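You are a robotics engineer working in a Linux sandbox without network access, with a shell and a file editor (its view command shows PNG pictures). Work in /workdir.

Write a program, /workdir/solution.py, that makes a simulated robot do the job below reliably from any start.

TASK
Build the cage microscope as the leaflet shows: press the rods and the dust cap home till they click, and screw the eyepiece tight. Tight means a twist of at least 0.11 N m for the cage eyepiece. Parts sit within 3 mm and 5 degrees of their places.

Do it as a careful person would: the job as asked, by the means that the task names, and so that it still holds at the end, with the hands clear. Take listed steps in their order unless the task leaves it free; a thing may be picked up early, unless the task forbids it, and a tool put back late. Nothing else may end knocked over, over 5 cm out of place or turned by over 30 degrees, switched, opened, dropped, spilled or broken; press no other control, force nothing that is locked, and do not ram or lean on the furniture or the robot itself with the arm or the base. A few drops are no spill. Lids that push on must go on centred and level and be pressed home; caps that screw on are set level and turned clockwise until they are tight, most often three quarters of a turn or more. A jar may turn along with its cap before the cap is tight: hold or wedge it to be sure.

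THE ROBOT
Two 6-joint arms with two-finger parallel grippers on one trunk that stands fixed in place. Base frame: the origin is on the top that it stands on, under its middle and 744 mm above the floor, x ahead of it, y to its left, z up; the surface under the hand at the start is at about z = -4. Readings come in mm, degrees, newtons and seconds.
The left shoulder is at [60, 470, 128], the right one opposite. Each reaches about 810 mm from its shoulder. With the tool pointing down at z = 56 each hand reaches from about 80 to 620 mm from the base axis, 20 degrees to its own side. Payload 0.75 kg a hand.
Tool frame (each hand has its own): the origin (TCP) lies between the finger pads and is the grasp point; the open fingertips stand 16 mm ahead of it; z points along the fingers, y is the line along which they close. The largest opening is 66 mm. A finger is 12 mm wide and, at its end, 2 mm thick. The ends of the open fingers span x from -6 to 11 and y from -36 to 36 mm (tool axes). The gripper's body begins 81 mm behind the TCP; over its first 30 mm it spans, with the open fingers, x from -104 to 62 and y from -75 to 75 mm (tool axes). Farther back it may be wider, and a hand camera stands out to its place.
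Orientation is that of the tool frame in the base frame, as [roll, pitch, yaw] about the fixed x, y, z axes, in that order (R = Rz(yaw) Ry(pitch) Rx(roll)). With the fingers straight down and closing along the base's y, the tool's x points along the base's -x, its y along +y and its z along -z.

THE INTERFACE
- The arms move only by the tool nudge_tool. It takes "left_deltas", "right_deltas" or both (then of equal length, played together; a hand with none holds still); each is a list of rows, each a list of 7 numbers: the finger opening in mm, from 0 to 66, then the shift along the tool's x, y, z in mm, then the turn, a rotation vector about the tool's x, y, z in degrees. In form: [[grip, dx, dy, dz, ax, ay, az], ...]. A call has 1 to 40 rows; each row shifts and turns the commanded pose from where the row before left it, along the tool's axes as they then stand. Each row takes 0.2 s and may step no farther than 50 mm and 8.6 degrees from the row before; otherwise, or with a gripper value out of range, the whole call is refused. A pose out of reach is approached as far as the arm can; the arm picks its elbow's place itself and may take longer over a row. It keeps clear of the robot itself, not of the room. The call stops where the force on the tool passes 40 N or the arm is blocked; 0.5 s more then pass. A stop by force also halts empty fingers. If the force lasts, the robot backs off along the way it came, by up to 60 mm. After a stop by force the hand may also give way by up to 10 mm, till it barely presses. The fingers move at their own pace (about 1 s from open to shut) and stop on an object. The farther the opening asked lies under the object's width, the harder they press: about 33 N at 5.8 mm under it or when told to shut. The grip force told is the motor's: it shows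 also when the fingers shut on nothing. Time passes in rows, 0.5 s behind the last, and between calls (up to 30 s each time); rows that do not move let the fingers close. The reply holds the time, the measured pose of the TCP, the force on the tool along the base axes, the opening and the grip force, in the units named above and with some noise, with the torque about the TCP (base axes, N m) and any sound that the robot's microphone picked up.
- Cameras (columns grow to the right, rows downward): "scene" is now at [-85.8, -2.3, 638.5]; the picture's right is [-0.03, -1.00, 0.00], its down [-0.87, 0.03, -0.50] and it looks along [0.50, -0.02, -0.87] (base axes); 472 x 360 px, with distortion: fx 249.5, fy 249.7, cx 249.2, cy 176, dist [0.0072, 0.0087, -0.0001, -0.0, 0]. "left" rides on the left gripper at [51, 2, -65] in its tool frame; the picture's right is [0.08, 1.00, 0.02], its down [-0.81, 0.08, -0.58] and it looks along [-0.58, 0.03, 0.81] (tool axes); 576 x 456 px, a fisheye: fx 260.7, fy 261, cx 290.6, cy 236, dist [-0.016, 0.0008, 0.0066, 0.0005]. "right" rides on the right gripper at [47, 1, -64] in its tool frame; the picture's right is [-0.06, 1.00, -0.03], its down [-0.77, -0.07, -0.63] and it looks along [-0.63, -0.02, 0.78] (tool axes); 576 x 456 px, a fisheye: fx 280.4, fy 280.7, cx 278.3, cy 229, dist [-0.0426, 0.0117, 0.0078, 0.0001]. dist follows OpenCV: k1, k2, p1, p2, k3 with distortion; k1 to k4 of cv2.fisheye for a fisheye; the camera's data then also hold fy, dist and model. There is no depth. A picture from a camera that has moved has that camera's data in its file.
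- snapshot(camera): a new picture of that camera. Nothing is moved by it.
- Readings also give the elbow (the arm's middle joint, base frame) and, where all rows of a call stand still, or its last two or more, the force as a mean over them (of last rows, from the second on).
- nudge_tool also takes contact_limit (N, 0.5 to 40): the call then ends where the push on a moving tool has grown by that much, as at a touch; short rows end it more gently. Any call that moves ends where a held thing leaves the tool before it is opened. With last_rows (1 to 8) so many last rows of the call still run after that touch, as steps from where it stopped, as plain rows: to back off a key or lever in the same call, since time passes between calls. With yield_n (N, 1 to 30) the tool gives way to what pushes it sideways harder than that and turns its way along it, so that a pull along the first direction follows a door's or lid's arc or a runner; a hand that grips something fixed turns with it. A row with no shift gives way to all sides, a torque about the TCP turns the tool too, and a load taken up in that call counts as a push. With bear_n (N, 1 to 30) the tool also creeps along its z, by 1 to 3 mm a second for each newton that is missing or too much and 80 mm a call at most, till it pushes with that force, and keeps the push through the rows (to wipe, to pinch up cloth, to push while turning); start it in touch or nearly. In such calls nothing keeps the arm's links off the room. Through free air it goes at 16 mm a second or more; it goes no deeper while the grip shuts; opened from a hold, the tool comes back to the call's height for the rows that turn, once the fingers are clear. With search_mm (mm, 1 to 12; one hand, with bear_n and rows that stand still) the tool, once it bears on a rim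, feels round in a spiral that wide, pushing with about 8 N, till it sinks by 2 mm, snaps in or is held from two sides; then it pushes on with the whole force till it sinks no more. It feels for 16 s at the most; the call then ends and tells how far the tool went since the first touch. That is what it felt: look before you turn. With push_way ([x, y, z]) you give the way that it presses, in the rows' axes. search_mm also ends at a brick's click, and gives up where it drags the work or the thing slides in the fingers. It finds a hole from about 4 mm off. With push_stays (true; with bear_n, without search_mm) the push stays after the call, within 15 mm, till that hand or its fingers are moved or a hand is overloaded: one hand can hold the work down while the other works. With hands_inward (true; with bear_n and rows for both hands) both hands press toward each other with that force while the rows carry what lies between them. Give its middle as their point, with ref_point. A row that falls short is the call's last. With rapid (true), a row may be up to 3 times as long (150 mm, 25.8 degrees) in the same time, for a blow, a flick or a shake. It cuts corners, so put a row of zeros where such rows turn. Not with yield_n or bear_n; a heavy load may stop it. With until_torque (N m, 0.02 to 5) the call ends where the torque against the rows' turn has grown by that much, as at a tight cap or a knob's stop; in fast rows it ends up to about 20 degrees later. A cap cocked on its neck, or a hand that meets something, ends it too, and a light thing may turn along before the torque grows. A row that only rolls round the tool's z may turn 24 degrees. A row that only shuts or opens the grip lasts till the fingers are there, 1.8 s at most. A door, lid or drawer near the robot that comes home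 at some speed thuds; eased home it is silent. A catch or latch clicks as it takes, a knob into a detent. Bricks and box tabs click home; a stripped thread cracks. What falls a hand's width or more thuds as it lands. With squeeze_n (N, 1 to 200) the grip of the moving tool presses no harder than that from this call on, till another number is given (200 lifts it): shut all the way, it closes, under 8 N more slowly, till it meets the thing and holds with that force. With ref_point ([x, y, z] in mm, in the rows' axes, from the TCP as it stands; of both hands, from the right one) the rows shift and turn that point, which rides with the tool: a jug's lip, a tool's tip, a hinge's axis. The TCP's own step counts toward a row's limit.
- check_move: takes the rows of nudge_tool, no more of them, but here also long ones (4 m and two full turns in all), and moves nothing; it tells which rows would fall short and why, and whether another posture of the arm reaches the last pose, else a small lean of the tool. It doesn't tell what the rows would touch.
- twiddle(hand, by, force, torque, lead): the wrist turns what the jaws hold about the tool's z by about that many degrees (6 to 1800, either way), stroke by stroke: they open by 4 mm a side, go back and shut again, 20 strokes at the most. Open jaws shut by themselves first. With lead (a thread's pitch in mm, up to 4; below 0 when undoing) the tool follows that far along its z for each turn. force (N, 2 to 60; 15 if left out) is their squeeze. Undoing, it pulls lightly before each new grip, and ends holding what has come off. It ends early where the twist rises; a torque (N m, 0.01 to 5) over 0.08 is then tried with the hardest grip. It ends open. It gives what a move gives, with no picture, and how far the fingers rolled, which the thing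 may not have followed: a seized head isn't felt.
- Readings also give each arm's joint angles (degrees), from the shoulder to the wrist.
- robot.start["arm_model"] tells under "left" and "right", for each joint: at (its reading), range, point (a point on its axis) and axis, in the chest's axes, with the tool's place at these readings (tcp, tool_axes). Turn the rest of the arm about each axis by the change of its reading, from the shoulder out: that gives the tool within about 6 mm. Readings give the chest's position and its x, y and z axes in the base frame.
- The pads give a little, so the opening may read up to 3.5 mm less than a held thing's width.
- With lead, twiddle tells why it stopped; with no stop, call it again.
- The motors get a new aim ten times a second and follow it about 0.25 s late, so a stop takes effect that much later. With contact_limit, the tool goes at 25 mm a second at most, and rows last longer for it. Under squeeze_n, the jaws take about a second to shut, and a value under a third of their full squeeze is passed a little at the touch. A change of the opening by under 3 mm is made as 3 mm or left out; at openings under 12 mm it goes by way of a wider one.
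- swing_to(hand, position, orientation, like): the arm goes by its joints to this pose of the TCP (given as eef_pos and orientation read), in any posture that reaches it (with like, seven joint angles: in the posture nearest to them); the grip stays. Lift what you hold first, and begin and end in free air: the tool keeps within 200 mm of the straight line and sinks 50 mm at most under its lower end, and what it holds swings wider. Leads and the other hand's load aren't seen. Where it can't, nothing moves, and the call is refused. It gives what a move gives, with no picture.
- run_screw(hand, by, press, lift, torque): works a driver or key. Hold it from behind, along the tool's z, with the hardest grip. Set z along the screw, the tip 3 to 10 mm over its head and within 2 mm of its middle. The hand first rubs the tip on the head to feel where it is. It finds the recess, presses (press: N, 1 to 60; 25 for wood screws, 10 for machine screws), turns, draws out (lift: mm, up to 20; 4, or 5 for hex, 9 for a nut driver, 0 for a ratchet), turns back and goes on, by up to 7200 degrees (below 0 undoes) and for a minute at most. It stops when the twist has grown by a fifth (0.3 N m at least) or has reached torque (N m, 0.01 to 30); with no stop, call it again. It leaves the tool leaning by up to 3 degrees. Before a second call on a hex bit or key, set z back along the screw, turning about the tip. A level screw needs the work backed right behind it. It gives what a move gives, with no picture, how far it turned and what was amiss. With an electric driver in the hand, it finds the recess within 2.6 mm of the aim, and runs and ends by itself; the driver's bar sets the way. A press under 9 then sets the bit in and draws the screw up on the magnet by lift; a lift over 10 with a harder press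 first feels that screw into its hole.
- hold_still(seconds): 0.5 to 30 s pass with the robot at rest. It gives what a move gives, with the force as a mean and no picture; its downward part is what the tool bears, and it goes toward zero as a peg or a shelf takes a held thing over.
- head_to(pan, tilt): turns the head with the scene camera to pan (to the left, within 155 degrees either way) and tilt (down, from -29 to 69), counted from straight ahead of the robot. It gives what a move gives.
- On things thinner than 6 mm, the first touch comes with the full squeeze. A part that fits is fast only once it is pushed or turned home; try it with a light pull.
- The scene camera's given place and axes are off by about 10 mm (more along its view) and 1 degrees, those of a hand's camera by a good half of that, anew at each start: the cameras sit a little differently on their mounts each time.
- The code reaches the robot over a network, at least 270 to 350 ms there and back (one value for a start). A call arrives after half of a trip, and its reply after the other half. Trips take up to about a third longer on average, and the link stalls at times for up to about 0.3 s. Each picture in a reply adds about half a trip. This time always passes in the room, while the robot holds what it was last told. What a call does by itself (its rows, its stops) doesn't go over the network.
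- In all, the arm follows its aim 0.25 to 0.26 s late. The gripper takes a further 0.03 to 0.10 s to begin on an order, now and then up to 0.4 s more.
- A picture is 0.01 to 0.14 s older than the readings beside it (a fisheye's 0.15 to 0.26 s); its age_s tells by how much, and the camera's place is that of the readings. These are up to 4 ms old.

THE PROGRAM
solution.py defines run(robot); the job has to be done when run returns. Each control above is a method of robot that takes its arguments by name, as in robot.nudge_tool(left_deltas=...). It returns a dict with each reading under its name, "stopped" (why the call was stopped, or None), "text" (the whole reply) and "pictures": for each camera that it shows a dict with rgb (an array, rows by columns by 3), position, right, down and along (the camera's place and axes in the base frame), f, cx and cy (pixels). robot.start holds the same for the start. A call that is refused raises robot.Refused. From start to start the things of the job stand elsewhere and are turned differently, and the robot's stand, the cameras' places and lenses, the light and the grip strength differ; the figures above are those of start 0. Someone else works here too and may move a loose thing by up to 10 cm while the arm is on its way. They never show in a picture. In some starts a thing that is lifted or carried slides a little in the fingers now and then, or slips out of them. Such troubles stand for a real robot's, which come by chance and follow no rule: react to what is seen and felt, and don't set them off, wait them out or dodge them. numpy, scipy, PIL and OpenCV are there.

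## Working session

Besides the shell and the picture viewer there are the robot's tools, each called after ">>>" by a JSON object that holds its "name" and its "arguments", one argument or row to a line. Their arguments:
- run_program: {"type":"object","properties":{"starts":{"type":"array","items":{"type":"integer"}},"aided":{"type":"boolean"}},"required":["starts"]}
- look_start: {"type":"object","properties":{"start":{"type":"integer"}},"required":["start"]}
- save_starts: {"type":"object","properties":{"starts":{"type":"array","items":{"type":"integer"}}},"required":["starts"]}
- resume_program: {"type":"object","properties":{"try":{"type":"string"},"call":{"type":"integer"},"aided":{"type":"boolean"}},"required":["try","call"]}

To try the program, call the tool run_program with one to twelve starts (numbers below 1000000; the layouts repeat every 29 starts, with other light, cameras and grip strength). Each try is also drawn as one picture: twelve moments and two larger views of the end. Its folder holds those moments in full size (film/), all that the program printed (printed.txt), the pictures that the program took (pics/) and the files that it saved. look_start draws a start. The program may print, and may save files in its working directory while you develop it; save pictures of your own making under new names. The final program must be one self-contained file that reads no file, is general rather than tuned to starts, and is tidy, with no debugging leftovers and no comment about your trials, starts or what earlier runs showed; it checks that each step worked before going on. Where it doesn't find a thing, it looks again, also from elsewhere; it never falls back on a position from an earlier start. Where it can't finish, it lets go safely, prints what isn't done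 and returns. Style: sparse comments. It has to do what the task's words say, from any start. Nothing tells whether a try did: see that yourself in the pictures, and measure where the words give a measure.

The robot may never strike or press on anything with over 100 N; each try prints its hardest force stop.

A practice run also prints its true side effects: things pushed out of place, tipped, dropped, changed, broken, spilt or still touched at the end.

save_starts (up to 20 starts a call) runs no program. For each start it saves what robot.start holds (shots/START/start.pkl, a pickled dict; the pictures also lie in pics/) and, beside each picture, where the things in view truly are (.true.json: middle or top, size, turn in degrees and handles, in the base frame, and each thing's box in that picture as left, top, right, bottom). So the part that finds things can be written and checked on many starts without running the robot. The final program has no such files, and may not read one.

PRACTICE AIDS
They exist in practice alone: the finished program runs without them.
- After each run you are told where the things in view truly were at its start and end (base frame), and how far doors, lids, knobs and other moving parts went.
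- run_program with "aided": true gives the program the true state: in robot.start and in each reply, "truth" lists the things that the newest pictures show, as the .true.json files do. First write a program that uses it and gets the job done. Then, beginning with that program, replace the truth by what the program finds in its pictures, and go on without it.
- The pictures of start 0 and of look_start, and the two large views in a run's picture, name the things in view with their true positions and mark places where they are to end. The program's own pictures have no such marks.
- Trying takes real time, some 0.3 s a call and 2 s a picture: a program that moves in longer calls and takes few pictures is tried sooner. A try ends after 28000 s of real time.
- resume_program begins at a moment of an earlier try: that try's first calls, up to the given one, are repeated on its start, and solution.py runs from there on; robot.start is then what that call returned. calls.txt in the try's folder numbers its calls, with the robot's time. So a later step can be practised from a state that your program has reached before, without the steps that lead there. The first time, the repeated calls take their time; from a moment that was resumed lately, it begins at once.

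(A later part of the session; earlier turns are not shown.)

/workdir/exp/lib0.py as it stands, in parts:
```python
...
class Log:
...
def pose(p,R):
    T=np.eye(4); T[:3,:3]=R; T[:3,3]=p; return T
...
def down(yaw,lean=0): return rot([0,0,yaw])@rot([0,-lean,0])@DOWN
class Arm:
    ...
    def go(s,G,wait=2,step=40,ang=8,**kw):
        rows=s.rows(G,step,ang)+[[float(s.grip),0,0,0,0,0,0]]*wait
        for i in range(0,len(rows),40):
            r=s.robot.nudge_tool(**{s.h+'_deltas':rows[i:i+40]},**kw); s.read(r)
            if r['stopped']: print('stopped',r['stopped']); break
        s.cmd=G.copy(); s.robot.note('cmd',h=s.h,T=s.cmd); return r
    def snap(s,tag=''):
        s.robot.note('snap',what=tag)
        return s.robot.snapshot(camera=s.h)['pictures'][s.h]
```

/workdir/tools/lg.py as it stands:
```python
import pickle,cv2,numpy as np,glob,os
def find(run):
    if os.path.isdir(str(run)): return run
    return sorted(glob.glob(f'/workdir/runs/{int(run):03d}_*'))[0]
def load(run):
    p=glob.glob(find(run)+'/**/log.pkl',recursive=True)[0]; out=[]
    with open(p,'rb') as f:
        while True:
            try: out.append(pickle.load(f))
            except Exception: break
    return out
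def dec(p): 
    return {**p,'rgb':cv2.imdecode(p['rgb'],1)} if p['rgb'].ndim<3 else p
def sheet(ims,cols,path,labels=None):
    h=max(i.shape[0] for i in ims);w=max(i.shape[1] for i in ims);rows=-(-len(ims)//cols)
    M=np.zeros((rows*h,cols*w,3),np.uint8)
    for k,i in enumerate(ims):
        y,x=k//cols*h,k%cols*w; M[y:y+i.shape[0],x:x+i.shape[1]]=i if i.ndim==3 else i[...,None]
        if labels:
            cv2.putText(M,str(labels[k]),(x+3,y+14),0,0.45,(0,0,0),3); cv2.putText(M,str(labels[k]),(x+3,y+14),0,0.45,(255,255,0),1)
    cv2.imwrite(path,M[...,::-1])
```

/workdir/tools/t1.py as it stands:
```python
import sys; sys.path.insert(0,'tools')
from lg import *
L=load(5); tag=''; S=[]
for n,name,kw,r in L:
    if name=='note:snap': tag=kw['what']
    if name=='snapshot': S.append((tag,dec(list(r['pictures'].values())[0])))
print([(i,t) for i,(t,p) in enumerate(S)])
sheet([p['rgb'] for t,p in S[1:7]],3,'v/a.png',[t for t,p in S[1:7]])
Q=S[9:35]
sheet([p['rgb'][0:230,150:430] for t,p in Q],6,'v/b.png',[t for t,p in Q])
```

View /workdir/v/a.png

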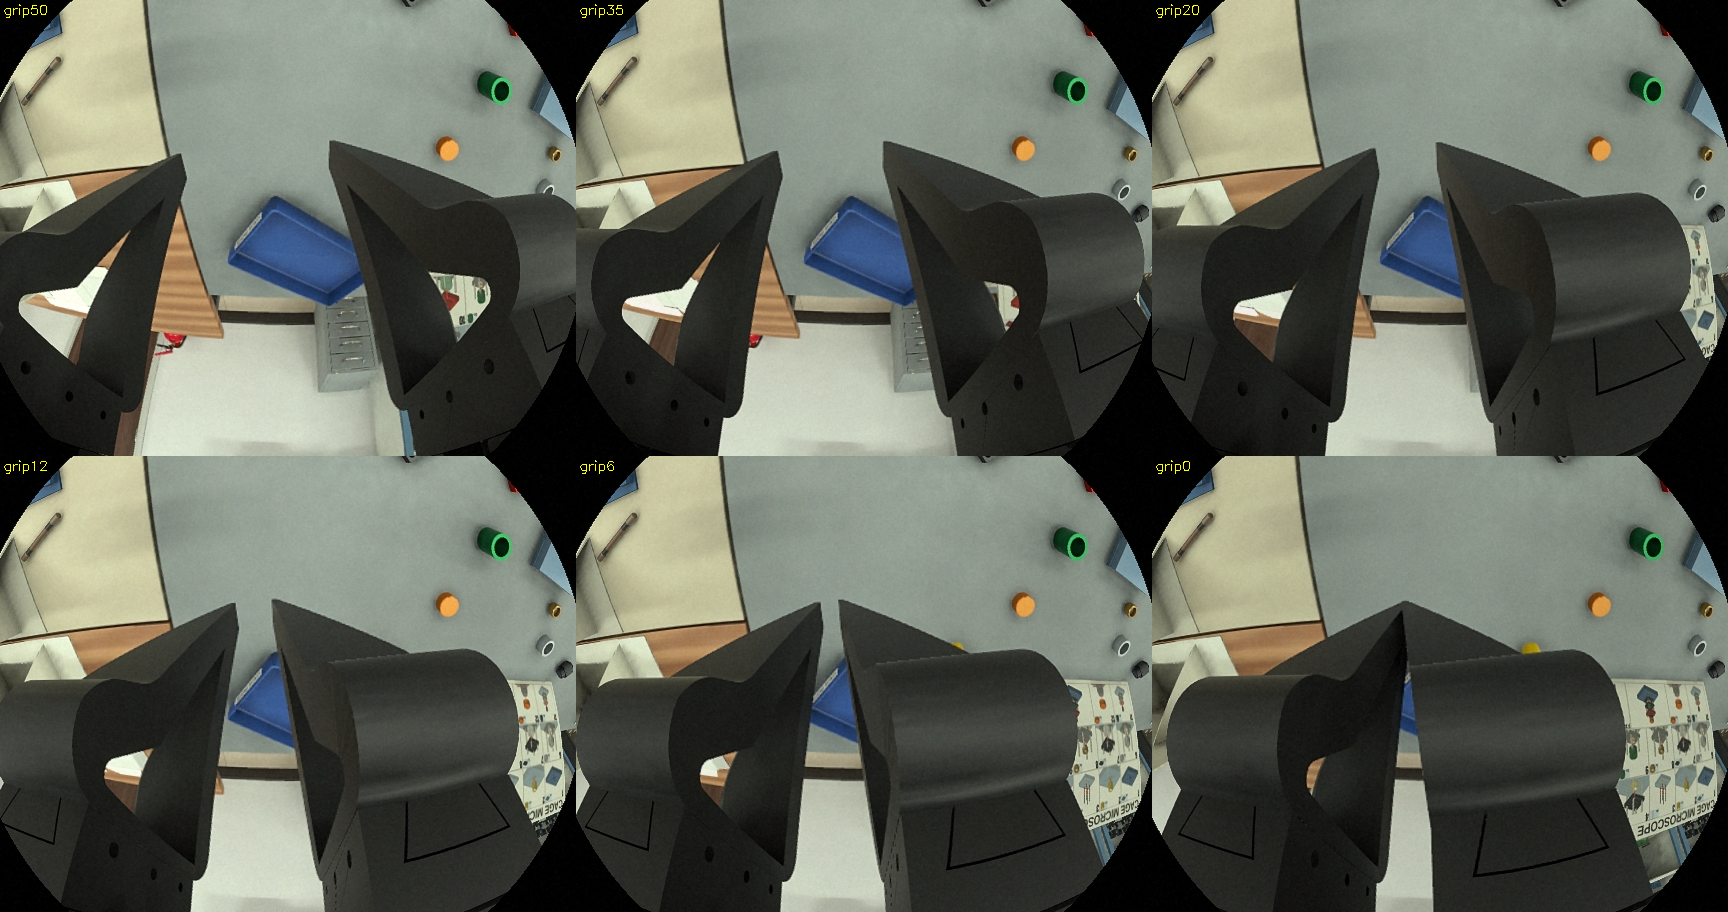

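View /workdir/v/b.png

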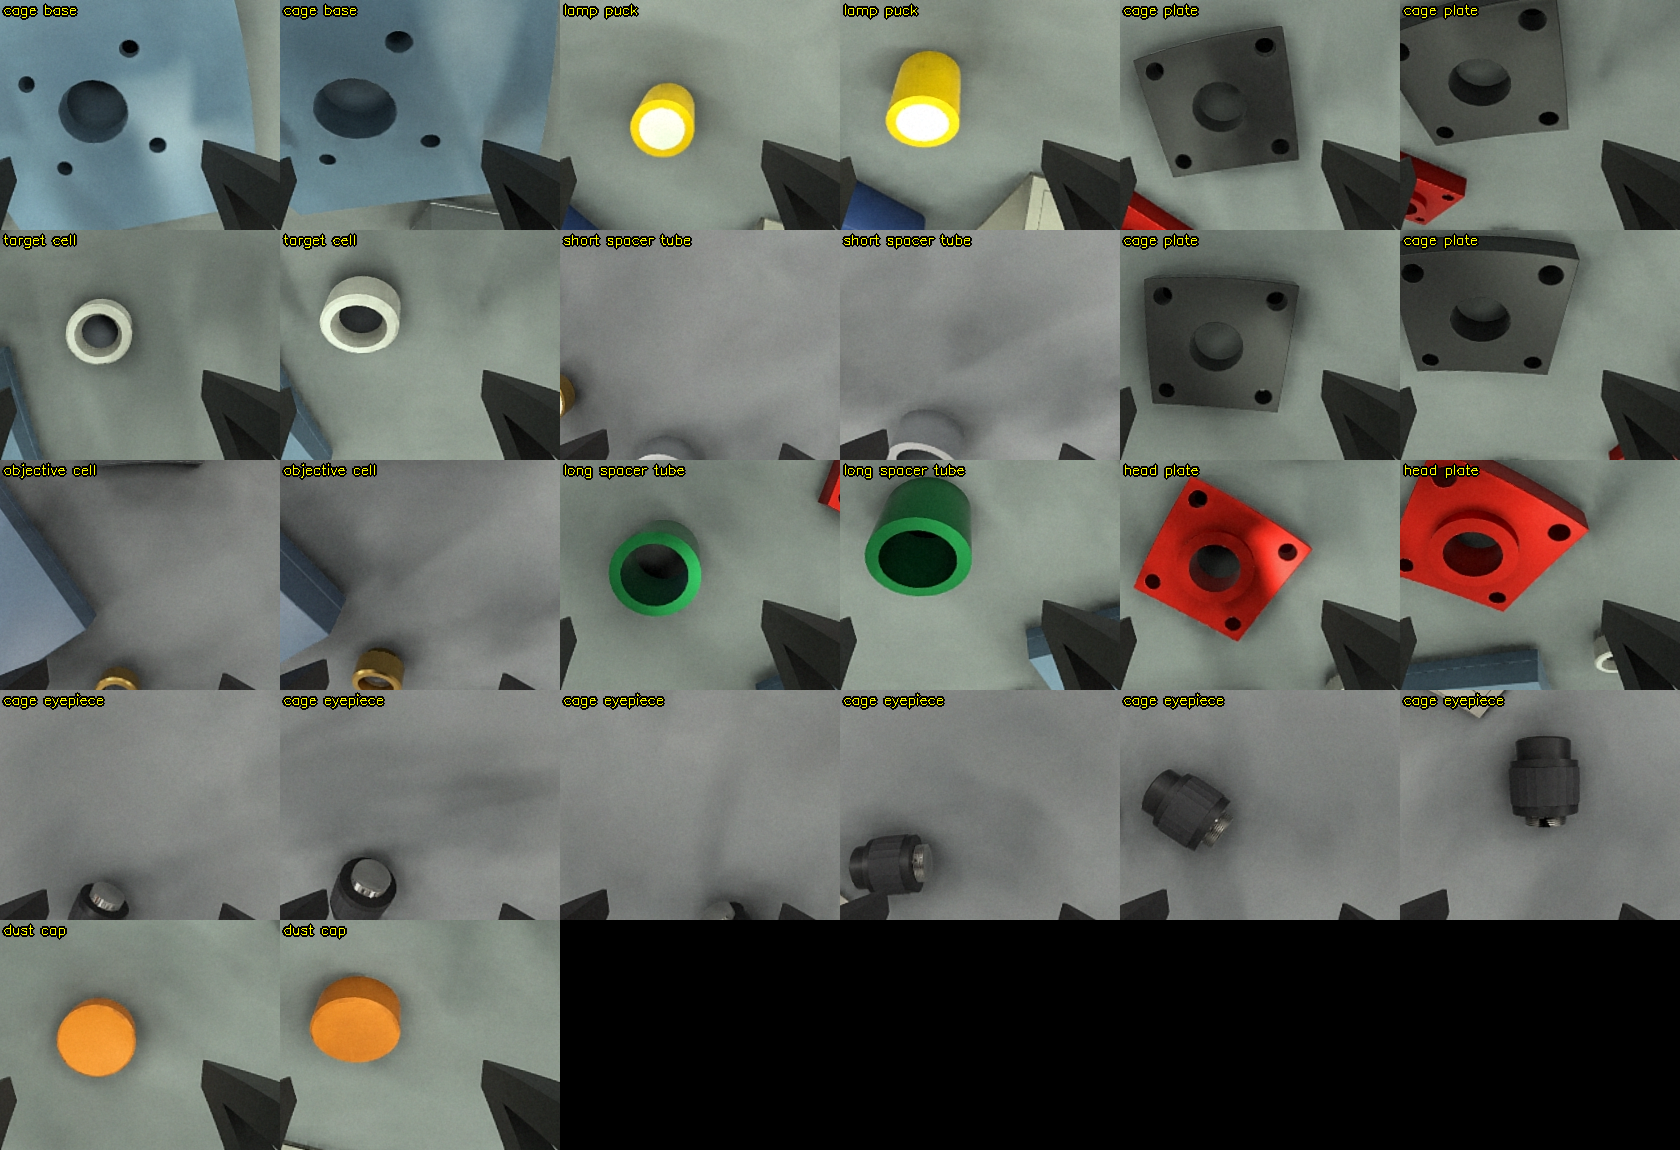

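```bash
cd /workdir; cat >> tools/t1.py <<'E'
from scipy.spatial.transform import Rotation as Ro
cv2.imwrite('v/a.png',cv2.resize(S[36][1]['rgb'][::-1,::-1,::-1],None,fx=2.5,fy=2.5,interpolation=cv2.INTER_CUBIC))
sheet([cv2.resize(S[i][1]['rgb'],None,fx=1.5,fy=1.5,interpolation=cv2.INTER_CUBIC) for i in (37,38)],2,'v/b.png')
for n,name,kw,r in L:
    if name=='nudge_tool': last=r
    if name=='note:cmd': cmd=kw
    if name=='note:snap' and cmd['h']=='left':
        h=cmd['h']; print(kw['what'],cmd['T'][:3,3],last[h+'_eef_pos'],last[h+'_orientation'],last[h+'_joint angles'],[l for l in last['text'].split('\n') if 'short' in l or 'reach' in l])
E
python3 tools/t1.py | tail -n +2
```

```text
short spacer tube [480.  37.  52.] [465.1, 73.0, 58.3] [-179.9, -1.3, 138.1] [44.4, 51.5, 0.0, 40.5, 0.1, 89.3, 2.4] []
short spacer tube [480.  37.  47.] [467.4, 75.6, 41.5] [-180.0, 22.9, 138.1] [44.4, 33.3, 0.0, 80.3, -1.4, 43.5, 3.2] []
objective cell [404.  14.  50.] [392.6, 42.6, 61.9] [-179.9, -0.2, 130.8] [52.1, 42.4, 0.0, 56.8, 0.1, 81.0, 2.8] []
objective cell [404.  14.  45.] [393.1, 47.0, 43.4] [-179.9, 23.2, 130.8] [52.2, 28.0, 0.0, 89.3, -1.7, 39.6, 4.0] []
cage eyepiece [534. 163.  63.] [515.0, 202.1, 74.3] [-179.6, -0.4, 151.1] [30.3, 38.7, 0.0, 61.1, 0.5, 80.6, 1.3] []
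cage eyepiece [534. 163.  58.] [512.7, 203.9, 56.0] [-179.8, 22.9, 151.0] [30.6, 24.8, 0.0, 92.1, -0.6, 40.3, 1.8] []
cage eyepiece [534. 163.  63.] [511.5, 204.8, 69.1] [-178.7, -0.4, 91.6] [30.3, 38.5, 0.0, 62.4, 0.3, 80.3, -58.2] []
cage eyepiece [534. 163.  63.] [512.4, 202.6, 68.6] [179.3, -0.8, -149.3] [30.4, 38.8, 0.0, 61.9, 0.4, 80.3, 61.0] []
cage eyepiece [534. 163.  63.] [512.3, 203.0, 68.5] [178.8, 0.0, -109.3] [30.4, 38.8, 0.0, 62.0, 0.3, 80.4, 101.0] []
cage eyepiece [534. 163.  63.] [512.6, 202.3, 68.4] [179.2, 0.7, -59.3] [30.4, 38.8, 0.0, 62.0, 0.4, 80.1, 151.0] []
rod [205. 215. 170.] [180.8, 231.9, 182.9] [-179.9, 0.0, 123.7] [63.0, -16.6, 0.0, 116.2, 0.2, 80.5, 6.6] []
rod [205. 215. 170.] [181.2, 232.8, 181.4] [-179.7, 0.0, 53.9] [62.9, -16.5, 0.0, 116.3, 0.1, 80.4, -63.3] []
```

View /workdir/v/a.png

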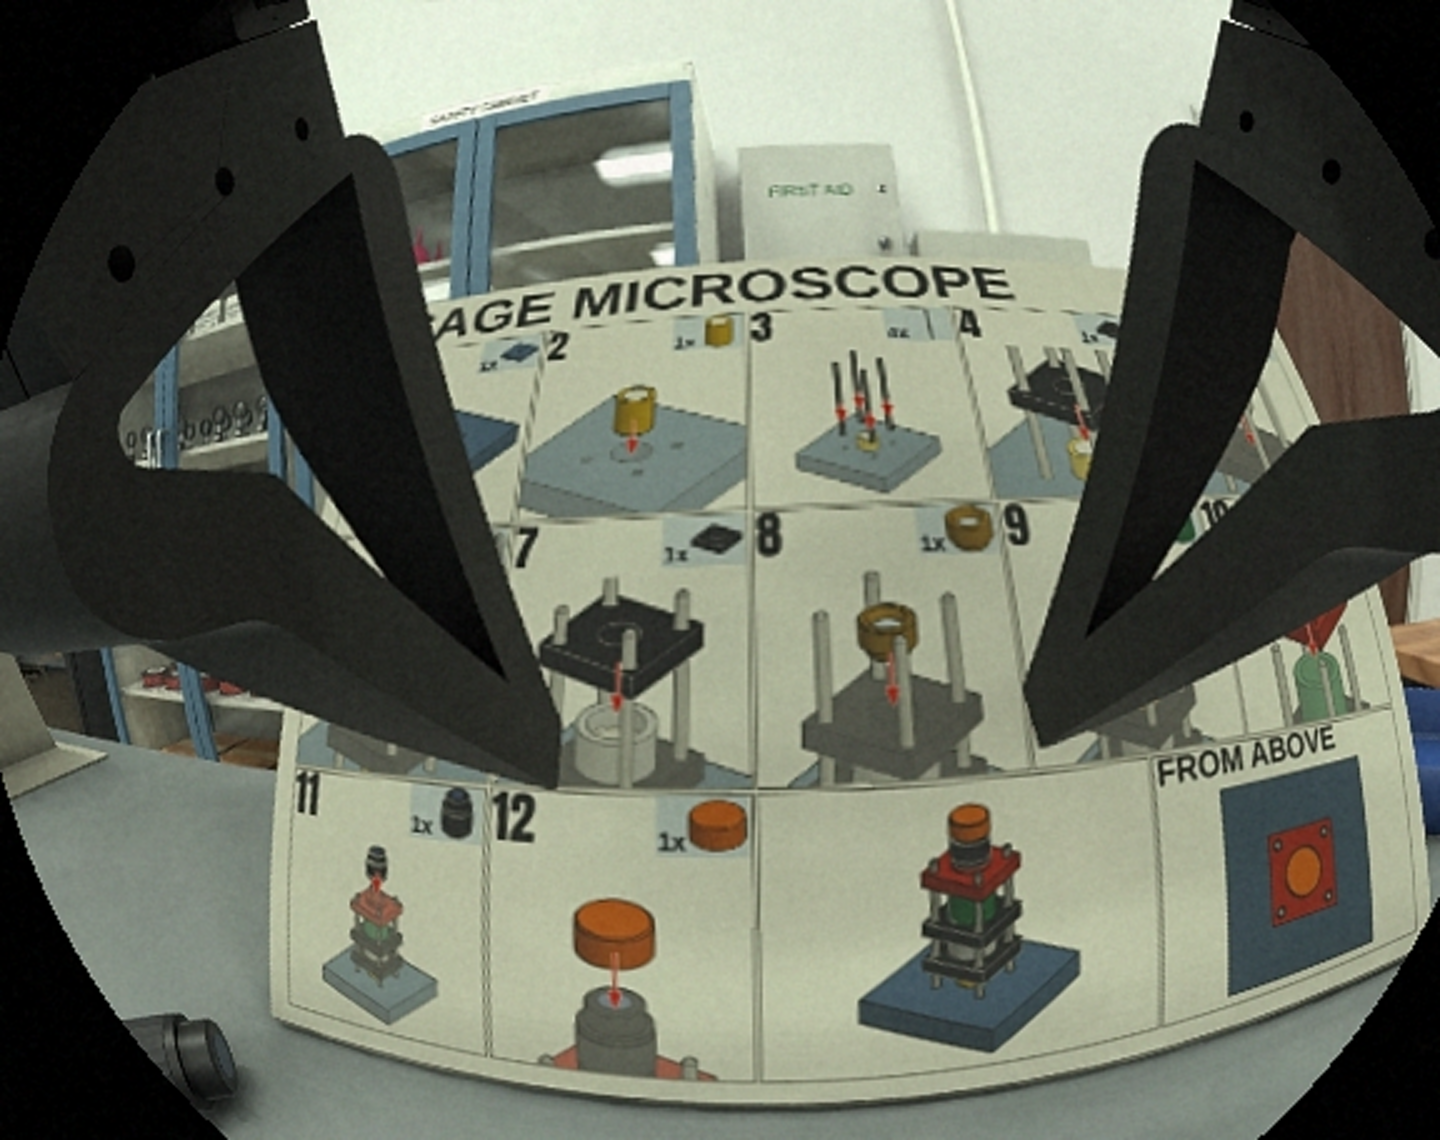

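View /workdir/v/b.png

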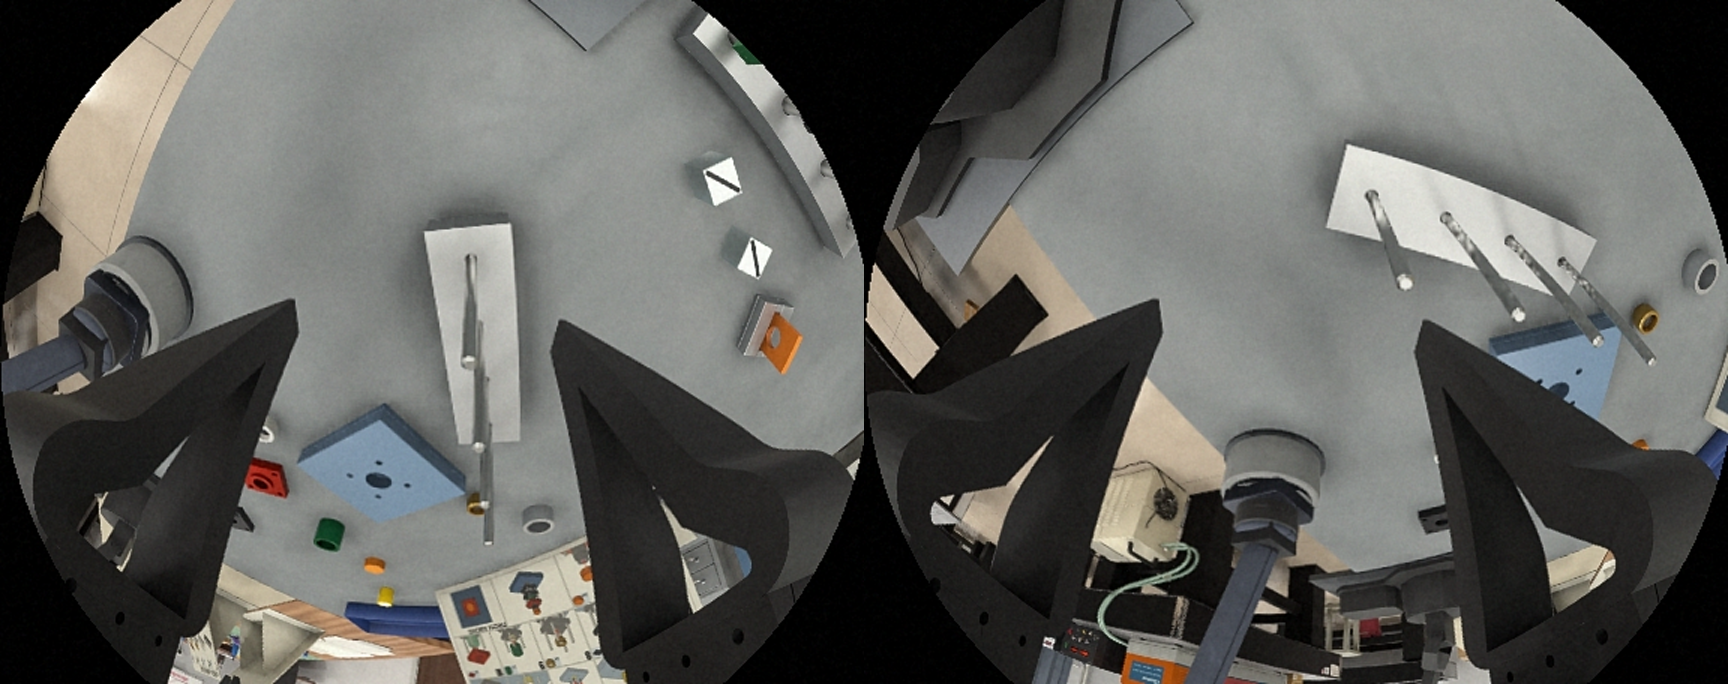

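```bash
cd /workdir; cat > tools/t2.py <<'E'
import sys; sys.path.insert(0,'tools')
from lg import *
from scipy.spatial.transform import Rotation as Ro
from scipy.optimize import least_squares
# fit plain chain to readings
L=load(5)
def rot(v): return Ro.from_rotvec(v,degrees=True).as_matrix()
def fk(q,h,p):
    sg=1 if h=='right' else -1
    a,b,c,o2,o3,o5,sz,tx=p
    R=rot([0,0,sg*q[0]]); P=np.array([60,-470*sg,sz])
    R=R@rot([0,q[1]+o2,0]); P=P+R@[0,0,a]
    R=R@rot([0,q[3]+o3-o2,0]); P=P+R@[0,0,b]
    R=R@rot([0,0,sg*q[4]])@rot([0,q[5]+o5,0])@rot([0,0,sg*q[6]]); P=P+R@[tx,0,c]
    return P,R
D=[(h,r[h+'_joint angles'],np.array(r[h+'_eef_pos']),Ro.from_euler('xyz',r[h+'_orientation'],degrees=True).as_matrix(),r['chest position']) for n,name,kw,r in L if name=='nudge_tool' for h in ('left','right') if h+'_deltas' in kw]
def res(p):
    o=[]
    for h,q,P,R,c in D:
        a,b=fk(q,h,p); o.append(np.r_[a-P,5*Ro.from_matrix(b@R.T).as_rotvec(degrees=True)])
    return np.ravel(o)
r=least_squares(res,[306,300,200,11.3,0,0,128,0]); print(r.x.round(3)); print(r.fun.reshape(-1,6).std(0)); print(np.array([d[4] for d in D]).std(0),np.array([d[4] for d in D]).mean(0))
for s in range(4):
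  m=pickle.load(open(f'shots/{s}/start.pkl','rb'))['arm_model']
  for h in m:
    P=np.array(m[h]['point']); print(h,np.linalg.norm(P[3]-P[1]).round(2),np.linalg.norm(P[5]-P[3]).round(2),(np.array(m[h]['tool_axes'])@(m[h]['tcp']-P[5])).round(2),(np.array(m[h]['tool_axes'])@m[h]['axis'][6]).round(4),(fk(m[h]['at'],h,r.x)[0]-m[h]['tcp']).round(2))
E
python3 tools/t2.py
cat > exp/e2.py <<'E'
def run(robot):
    robot=Log(robot); L=Arm(robot,'left'); R=Arm(robot,'right')
    L.go(pose([330,470,260],down(0)))
    R.grip=25
    R.go(pose([330,-100,200],down(0)))
    L.go(pose([330,200,300],down(-70,50)))
    L.go(pose([330,30,230],down(-90,55)),wait=4)
    for y in (0,45,90,135,180,270):
        R.go(pose([330,-100,200],down(y)),wait=4); L.snap('side%d'%y)
    R.go(pose([330,-100,200],down(135)))
    R.go(pose([330,-100,200],down(60)))
    L.go(pose([330,200,300],down(-70,50)))
    L.go(pose([330,470,260],down(0)))
    rng=np.random.default_rng(0)
    B=np.array([292,-13,21.])
    for A,y0 in ((R,60),(L,-60)):
        for i in range(36):
            yaw=y0+rng.uniform(-100,100); lean=rng.uniform(-5,30); side=rng.uniform(-20,20)
            M=rot([0,0,y0])@rot([side,-lean,0])@rot([0,0,-y0])@down(yaw)
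            d=rng.uniform(40,200) if A is R else rng.uniform(130,220)
            p=B-M[:,2]*d+np.r_[rng.uniform(-20,20,2),0]-rot([0,0,y0])@[15,0,0]
            p[2]=max(p[2],90 if A is R else 155)
            A.go(pose(p,M),wait=4); A.snap('cal')
        A.go(pose([330,470 if A is L else -470,260],down(0)))
E
cat exp/lib0.py exp/e2.py > solution.py
```

```text
[ 3.05746e+02  3.00091e+02  1.99845e+02  1.12200e+01  2.00000e-02
 -4.60000e-02  1.28327e+02  7.70000e-02]
[0.25746445 0.21652171 0.26880705 0.22879922 0.27355403 0.31370096]
[0.00000000e+00 0.00000000e+00 1.84741111e-13] [  0.    0.  127.9]
left 305.85 300.04 [9.0000e-02 1.0000e-02 1.9974e+02] [-7.e-04 -1.e-04 -1.e+00] [-9.0000e-02 -1.5000e-01  1.2802e+02]
right 305.93 299.92 [ 5.0000e-02 -0.0000e+00  1.9977e+02] [8.0000e-04 0.0000e+00 1.0001e+00] [ -0.16   0.15 128.03]
left 305.92 300.06 [6.0000e-02 8.0000e-02 1.9973e+02] [-8.e-04  0.e+00 -1.e+00] [-4.0000e-02 -1.3000e-01  1.2802e+02]
right 305.94 299.97 [4.0000e-02 2.0000e-02 1.9974e+02] [ 8.e-04 -0.e+00  1.e+00] [-7.0000e-02  2.0000e-02  1.2794e+02]
left 305.94 299.96 [ 7.0000e-02 -6.0000e-02  1.9975e+02] [-7.e-04  0.e+00 -1.e+00] [-1.0000e-02 -3.0000e-02  1.2795e+02]
right 305.91 299.99 [3.0000e-02 4.0000e-02 1.9975e+02] [8.0000e-04 1.0000e-04 1.0001e+00] [-5.00e-02 -2.00e-02  1.28e+02]
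left 305.92 299.97 [ 6.0000e-02 -5.0000e-02  1.9975e+02] [-8.0000e-04 -0.0000e+00 -1.0001e+00] [-9.0000e-02 -4.0000e-02  1.2802e+02]
right 305.89 299.98 [ 7.0000e-02 -1.0000e-02  1.9974e+02] [ 8.000e-04 -0.000e+00  9.999e-01] [ -0.16   0.15 128.06]
```

>>> {"name": "run_program", "arguments": {
  "starts": [0,29],
  "aided": true
}}

```text
start 0: the program ran to its end; ended at 334 s after 166 calls; force stops 0; side effects: none; picture: runs/006_start0/film.png
truly, at the start (base frame, mm): cage base middle [292.0, -13.0, 9.0], turned 78.0 degrees; lamp puck middle [513.0, -328.0, 12.0], turned 165.0 degrees; cage plate middle [130.0, -213.0, 3.0], turned 85.0 degrees; target cell middle [173.0, -55.0, 6.0], turned 25.0 degrees; short spacer tube middle [480.0, 37.0, 7.0], turned -81.0 degrees; cage plate middle [209.0, -318.0, 3.0], turned 131.0 degrees; objective cell middle [404.0, 14.0, 6.0], turned -140.0 degrees; long spacer tube middle [324.0, -186.0, 13.0], turned -116.0 degrees; head plate middle [206.0, -151.0, 5.0], turned 122.0 degrees; cage rod middle [205.0, 215.0, 67.0], turned -163.0 degrees; cage rod middle [239.0, 184.0, 67.0], turned 69.0 degrees; cage rod middle [274.0, 153.0, 67.0], turned 59.0 degrees; cage rod middle [309.0, 122.0, 67.0], turned 88.0 degrees; cage eyepiece middle [534.0, 163.0, 12.0], turned -51.0 degrees; dust cap middle [428.0, -236.0, 4.0], turned 103.0 degrees; rod stand middle [257.0, 168.0, 11.0], turned -132.0 degrees
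truly, at the end (base frame, mm): cage base middle [292.0, -13.0, 9.0], turned 78.0 degrees; lamp puck middle [513.0, -328.0, 12.0], turned 165.0 degrees; cage plate middle [130.0, -213.0, 3.0], turned 85.0 degrees; target cell middle [173.0, -55.0, 6.0], turned 25.0 degrees; short spacer tube middle [480.0, 37.0, 7.0], turned -81.0 degrees; cage plate middle [209.0, -318.0, 3.0], turned 131.0 degrees; objective cell middle [404.0, 14.0, 6.0], turned -140.0 degrees; long spacer tube middle [324.0, -186.0, 13.0], turned -116.0 degrees; head plate middle [206.0, -151.0, 5.0], turned 122.0 degrees; cage rod middle [205.0, 215.0, 67.0], turned -163.0 degrees; cage rod middle [239.0, 184.0, 67.0], turned 69.0 degrees; cage rod middle [274.0, 153.0, 67.0], turned 59.0 degrees; cage rod middle [309.0, 122.0, 67.0], turned 88.0 degrees; cage eyepiece middle [534.0, 163.0, 12.0], turned -51.0 degrees; dust cap middle [428.0, -236.0, 4.0], turned 103.0 degrees; phase plate holder middle [218.0, 446.0, 29.0], turned -82.0 degrees

start 29: the program ran to its end; ended at 333 s after 166 calls; force stops 0; side effects: none; picture: runs/006_start29/film.png
truly, at the start (base frame, mm): cage base middle [292.0, -13.0, 9.0], turned 78.0 degrees; lamp puck middle [513.0, -328.0, 12.0], turned 165.0 degrees; cage plate middle [130.0, -213.0, 3.0], turned 85.0 degrees; target cell middle [173.0, -55.0, 6.0], turned 25.0 degrees; short spacer tube middle [480.0, 37.0, 7.0], turned -81.0 degrees; cage plate middle [209.0, -318.0, 3.0], turned 131.0 degrees; objective cell middle [404.0, 14.0, 6.0], turned -140.0 degrees; long spacer tube middle [324.0, -186.0, 13.0], turned -116.0 degrees; head plate middle [206.0, -151.0, 5.0], turned 122.0 degrees; cage rod middle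 [205.0, 215.0, 67.0], turned -163.0 degrees; cage rod middle [239.0, 184.0, 67.0], turned 69.0 degrees; cage rod middle [274.0, 153.0, 67.0], turned 59.0 degrees; cage rod middle [309.0, 122.0, 67.0], turned 88.0 degrees; cage eyepiece middle [534.0, 163.0, 12.0], turned -51.0 degrees; dust cap middle [428.0, -236.0, 4.0], turned 103.0 degrees; rod stand middle [257.0, 168.0, 11.0], turned -132.0 degrees
truly, at the end (base frame, mm): cage base middle [292.0, -13.0, 9.0], turned 78.0 degrees; lamp puck middle [513.0, -328.0, 12.0], turned 165.0 degrees; cage plate middle [130.0, -213.0, 3.0], turned 85.0 degrees; target cell middle [173.0, -55.0, 6.0], turned 25.0 degrees; short spacer tube middle [480.0, 37.0, 7.0], turned -81.0 degrees; cage plate middle [209.0, -318.0, 3.0], turned 131.0 degrees; objective cell middle [404.0, 14.0, 6.0], turned -140.0 degrees; long spacer tube middle [324.0, -186.0, 13.0], turned -116.0 degrees; head plate middle [206.0, -151.0, 5.0], turned 122.0 degrees; cage rod middle [205.0, 215.0, 67.0], turned -163.0 degrees; cage rod middle [239.0, 184.0, 67.0], turned 69.0 degrees; cage rod middle [274.0, 153.0, 67.0], turned 59.0 degrees; cage rod middle [309.0, 122.0, 67.0], turned 88.0 degrees; cage eyepiece middle [534.0, 163.0, 12.0], turned -51.0 degrees; dust cap middle [428.0, -236.0, 4.0], turned 103.0 degrees; phase plate holder middle [218.0, 446.0, 29.0], turned -82.0 degrees
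```

```bash
cd /workdir; ls -l --time-style=full-iso runs/006*/log.pkl runs/006*/solution.py; cat >> tools/lg.py <<'E'
def snaps(run):
    out=[];tag='';last=None
    for n,name,kw,r in load(run):
        if name=='note:snap': tag=kw['what']
        elif name=='snapshot': out.append(dict(n=n,tag=tag,h=kw['camera'],pic=dec(list(r['pictures'].values())[0]),r=last,truth=r.get('truth')))
        elif 'left_eef_pos' in r: last=r
    return out
E
python3 -c "
import sys; sys.path.insert(0,'tools')
from lg import *
S=snaps('runs/006_start0')
sheet([s['pic']['rgb'][::-1,::-1] for s in S[:6]],3,'v/a.png',[s['tag'] for s in S[:6]])
"
```

```text
-rw-r--r-- 1 agent agent 33532915 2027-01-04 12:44:45.570045545 +0000 runs/006_start0/log.pkl
-rw-r--r-- 1 agent agent     3346 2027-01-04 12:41:01.793842154 +0000 runs/006_start0/solution.py
-rw-r--r-- 1 agent agent 28651226 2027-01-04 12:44:43.030588217 +0000 runs/006_start29/log.pkl
-rw-r--r-- 1 agent agent     3346 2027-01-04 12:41:01.871076589 +0000 runs/006_start29/solution.py
```

View /workdir/v/a.png

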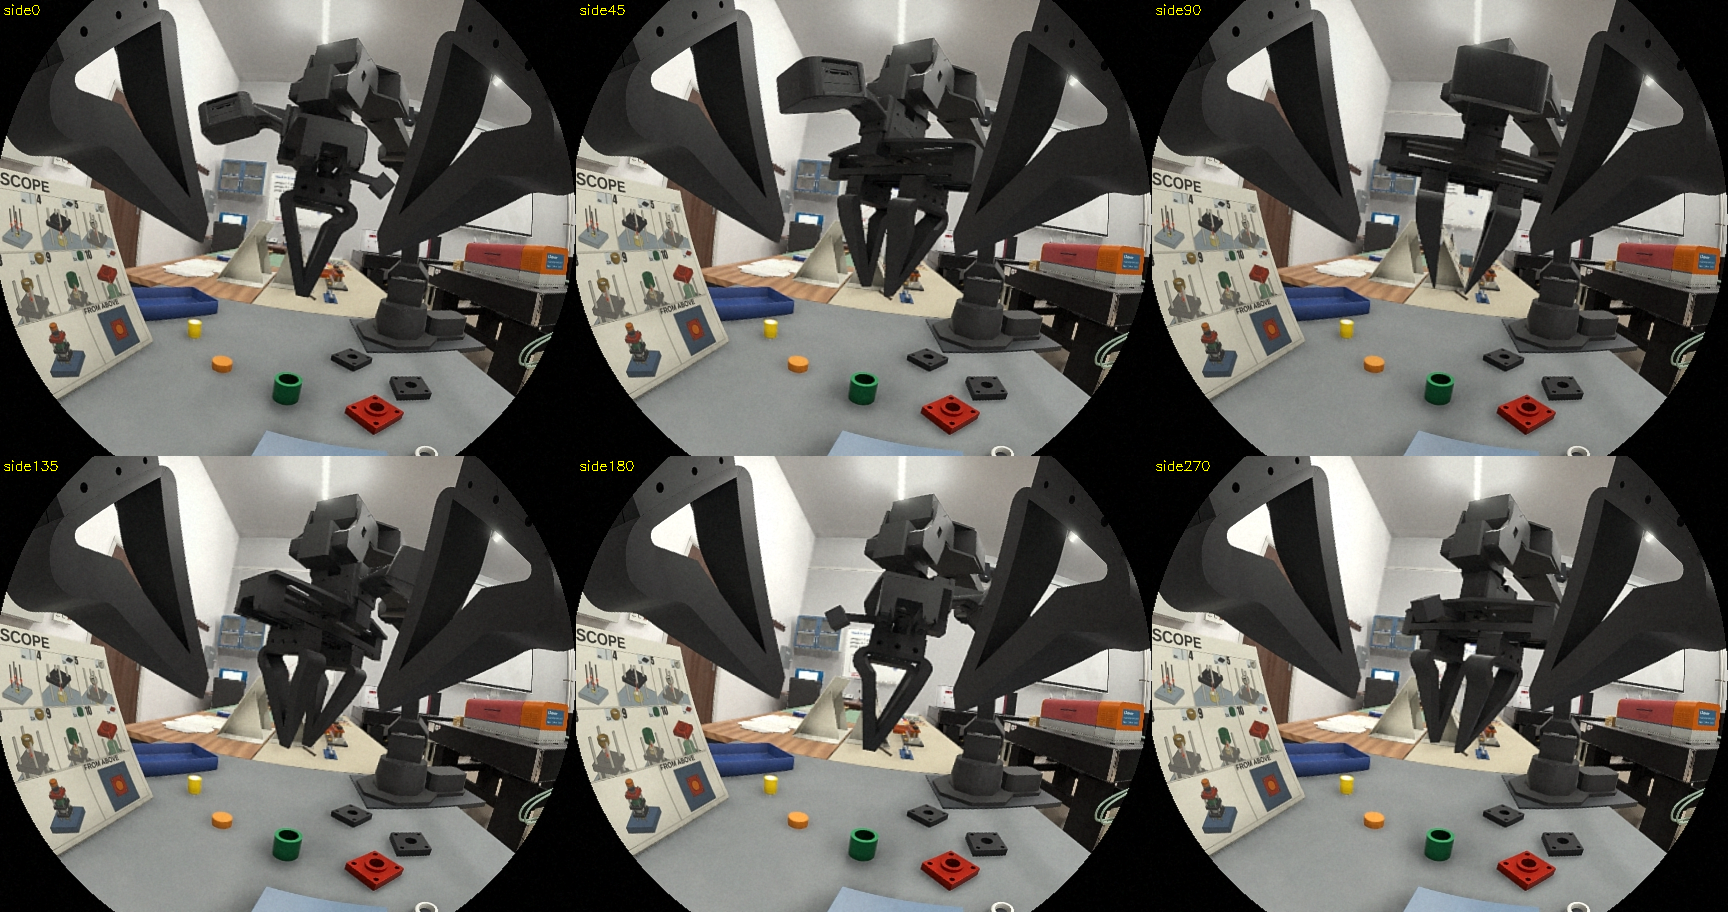

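```bash
cd /workdir; cat > exp/vis0.py <<'E'
import numpy as np, cv2
from scipy.spatial.transform import Rotation as Ro
from scipy.optimize import least_squares
def rot(v): return cv2.Rodrigues(np.radians(np.asarray(v,float)))[0]
def rvec(R): return Ro.from_matrix(R).as_rotvec(degrees=True)
def pose(p=(0,0,0),R=None):
    T=np.eye(4); T[:3,3]=p
    if R is not None: T[:3,:3]=R
    return T
def p6(x): return pose(x[:3],rot(x[3:6]))
inv=np.linalg.inv
def ap(T,P): return np.asarray(P)@T[:3,:3].T+T[:3,3]
def tool(r,h): return pose(r[h+'_eef_pos'],Ro.from_euler('xyz',r[h+'_orientation'],degrees=True).as_matrix())
class Pic:
    def __init__(s,p):
        s.rgb=p['rgb']; s.f=np.array([p['f'],p['fy']]); s.c=np.array([p['cx'],p['cy']]); s.k=np.array(p['dist']); s.fish=p['model']=='fisheye'
        U,_,V=np.linalg.svd(np.array([p['right'],p['down'],p['along']]).T); s.T=pose(p['position'],U@V)
        s.img=cv2.GaussianBlur(np.sqrt(s.rgb.astype(np.float32)+4)*16,(0,0),0.7)
    def proj(s,P):
        P=np.asarray(P,float)
        if s.fish:
            r=np.hypot(P[...,0],P[...,1])+1e-9; t=np.arctan2(r,P[...,2]); t2=t*t;k=s.k
            g=t*(1+t2*(k[0]+t2*(k[1]+t2*(k[2]+t2*k[3]))))/r
        else:
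            z=np.maximum(P[...,2],1e-3); r2=(P[...,0]**2+P[...,1]**2)/z**2; g=(1+r2*(s.k[0]+r2*s.k[1]))/z
        return P[...,:2]*g[...,None]*s.f+s.c
    def ray(s,uv):
        x=(np.asarray(uv,float)-s.c)/s.f; d=np.linalg.norm(x,axis=-1,keepdims=True)+1e-12; t=d.copy();k=s.k
        for _ in range(12):
            t2=t*t; t=d/(1+t2*(k[0]+t2*(k[1]+(t2*(k[2]+t2*k[3]) if s.fish else 0))))
        if not s.fish: t=np.arctan(t)
        return np.concatenate([x/d*np.sin(t),np.cos(t)],-1)
    def at(s,uv,img=None):
        uv=np.asarray(uv,np.float32)
        return cv2.remap(s.img if img is None else img,uv[...,0],uv[...,1],cv2.INTER_CUBIC,borderMode=cv2.BORDER_REPLICATE)
    def plane(s,T,xs,ys,z=0,img=None):
        X,Y=np.meshgrid(xs,ys); return s.at(s.proj(ap(T,np.stack([X,Y,X*0+z],-1))),s.rgb if img is None else img)
def fk(q,h):
    sg=1 if h=='right' else -1
    R=rot([0,0,q[0]]); P=np.array([60,-470*sg,128.])
    R=R@rot([0,q[1]+11.31,0]); P=P+R@[0,0,305.93]
    R=R@rot([0,q[2]-11.31,0]); P=P+R@[0,0,300]
    R=R@rot([0,0,q[3]])@rot([0,q[4],0])@rot([0,0,q[5]]); P=P+R@[0,0,199.75]
    return pose(P,R)
def joints(r,h):
    q=r[h+'_joint angles']; sg=1 if h=='right' else -1
    return np.array([sg*q[0],q[1],q[3],sg*q[4],q[5],sg*q[6]])
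def ik(T,h):
    sg=1 if h=='right' else -1
    w=T[:3,3]-199.75*T[:3,2]-[60,-470*sg,128.]; r=np.hypot(w[0],w[1]); d=np.linalg.norm(w); a,b=305.93,300
    q0=np.degrees(np.arctan2(w[1],w[0])); e=np.arccos(np.clip((d*d-a*a-b*b)/(2*a*b),-1,1))
    sh=np.degrees(np.arctan2(r,w[2])-np.arctan2(b*np.sin(e),a+b*np.cos(e))); e=np.degrees(e)
    M=(rot([0,0,q0])@rot([0,sh+e,0])).T@T[:3,:3]
    return np.r_[q0,sh-11.31,e+11.31,np.degrees([np.arctan2(M[1,2],M[0,2]),np.arccos(np.clip(M[2,2],-1,1)),np.arctan2(M[2,1],-M[2,0])])]
E
cat > tools/t3.py <<'E'
import sys; sys.path[:0]=['tools','exp']
from lg import *; from vis0 import *
S=snaps('runs/006_start0'); ims=[]
for i,(ax,off) in ((0,('x',13)),(4,('x',-13)),(2,('y',0))):
    s=S[i]; p=Pic(s['pic']); T=inv(p.T)@tool(s['r'],'right')
    M=pose([0,off,0],np.array([[1,0,0],[0,0,1],[0,-1,0]]).T) if ax=='x' else pose([0,0,0],np.array([[0,1,0],[0,0,1],[1,0,0]]).T)
    g=np.arange(-70,70,.25); zs=np.arange(-130,50,.25)
    im=p.plane(T@M,g,zs); im=(255*(im/255.)**.6).astype(np.uint8)
    for k in range(0,len(g),40): im[:,k]=im[:,k]//2+[100,0,0]
    for k in range(0,len(zs),40): im[k]=im[k]//2+[100,0,0]
    im[520]=[0,255,0]; im[:,280]=[0,255,0]
    ims.append(im)
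sheet(ims,3,'v/a.png')
E
python3 tools/t3.py
```

```text
(no output)
```

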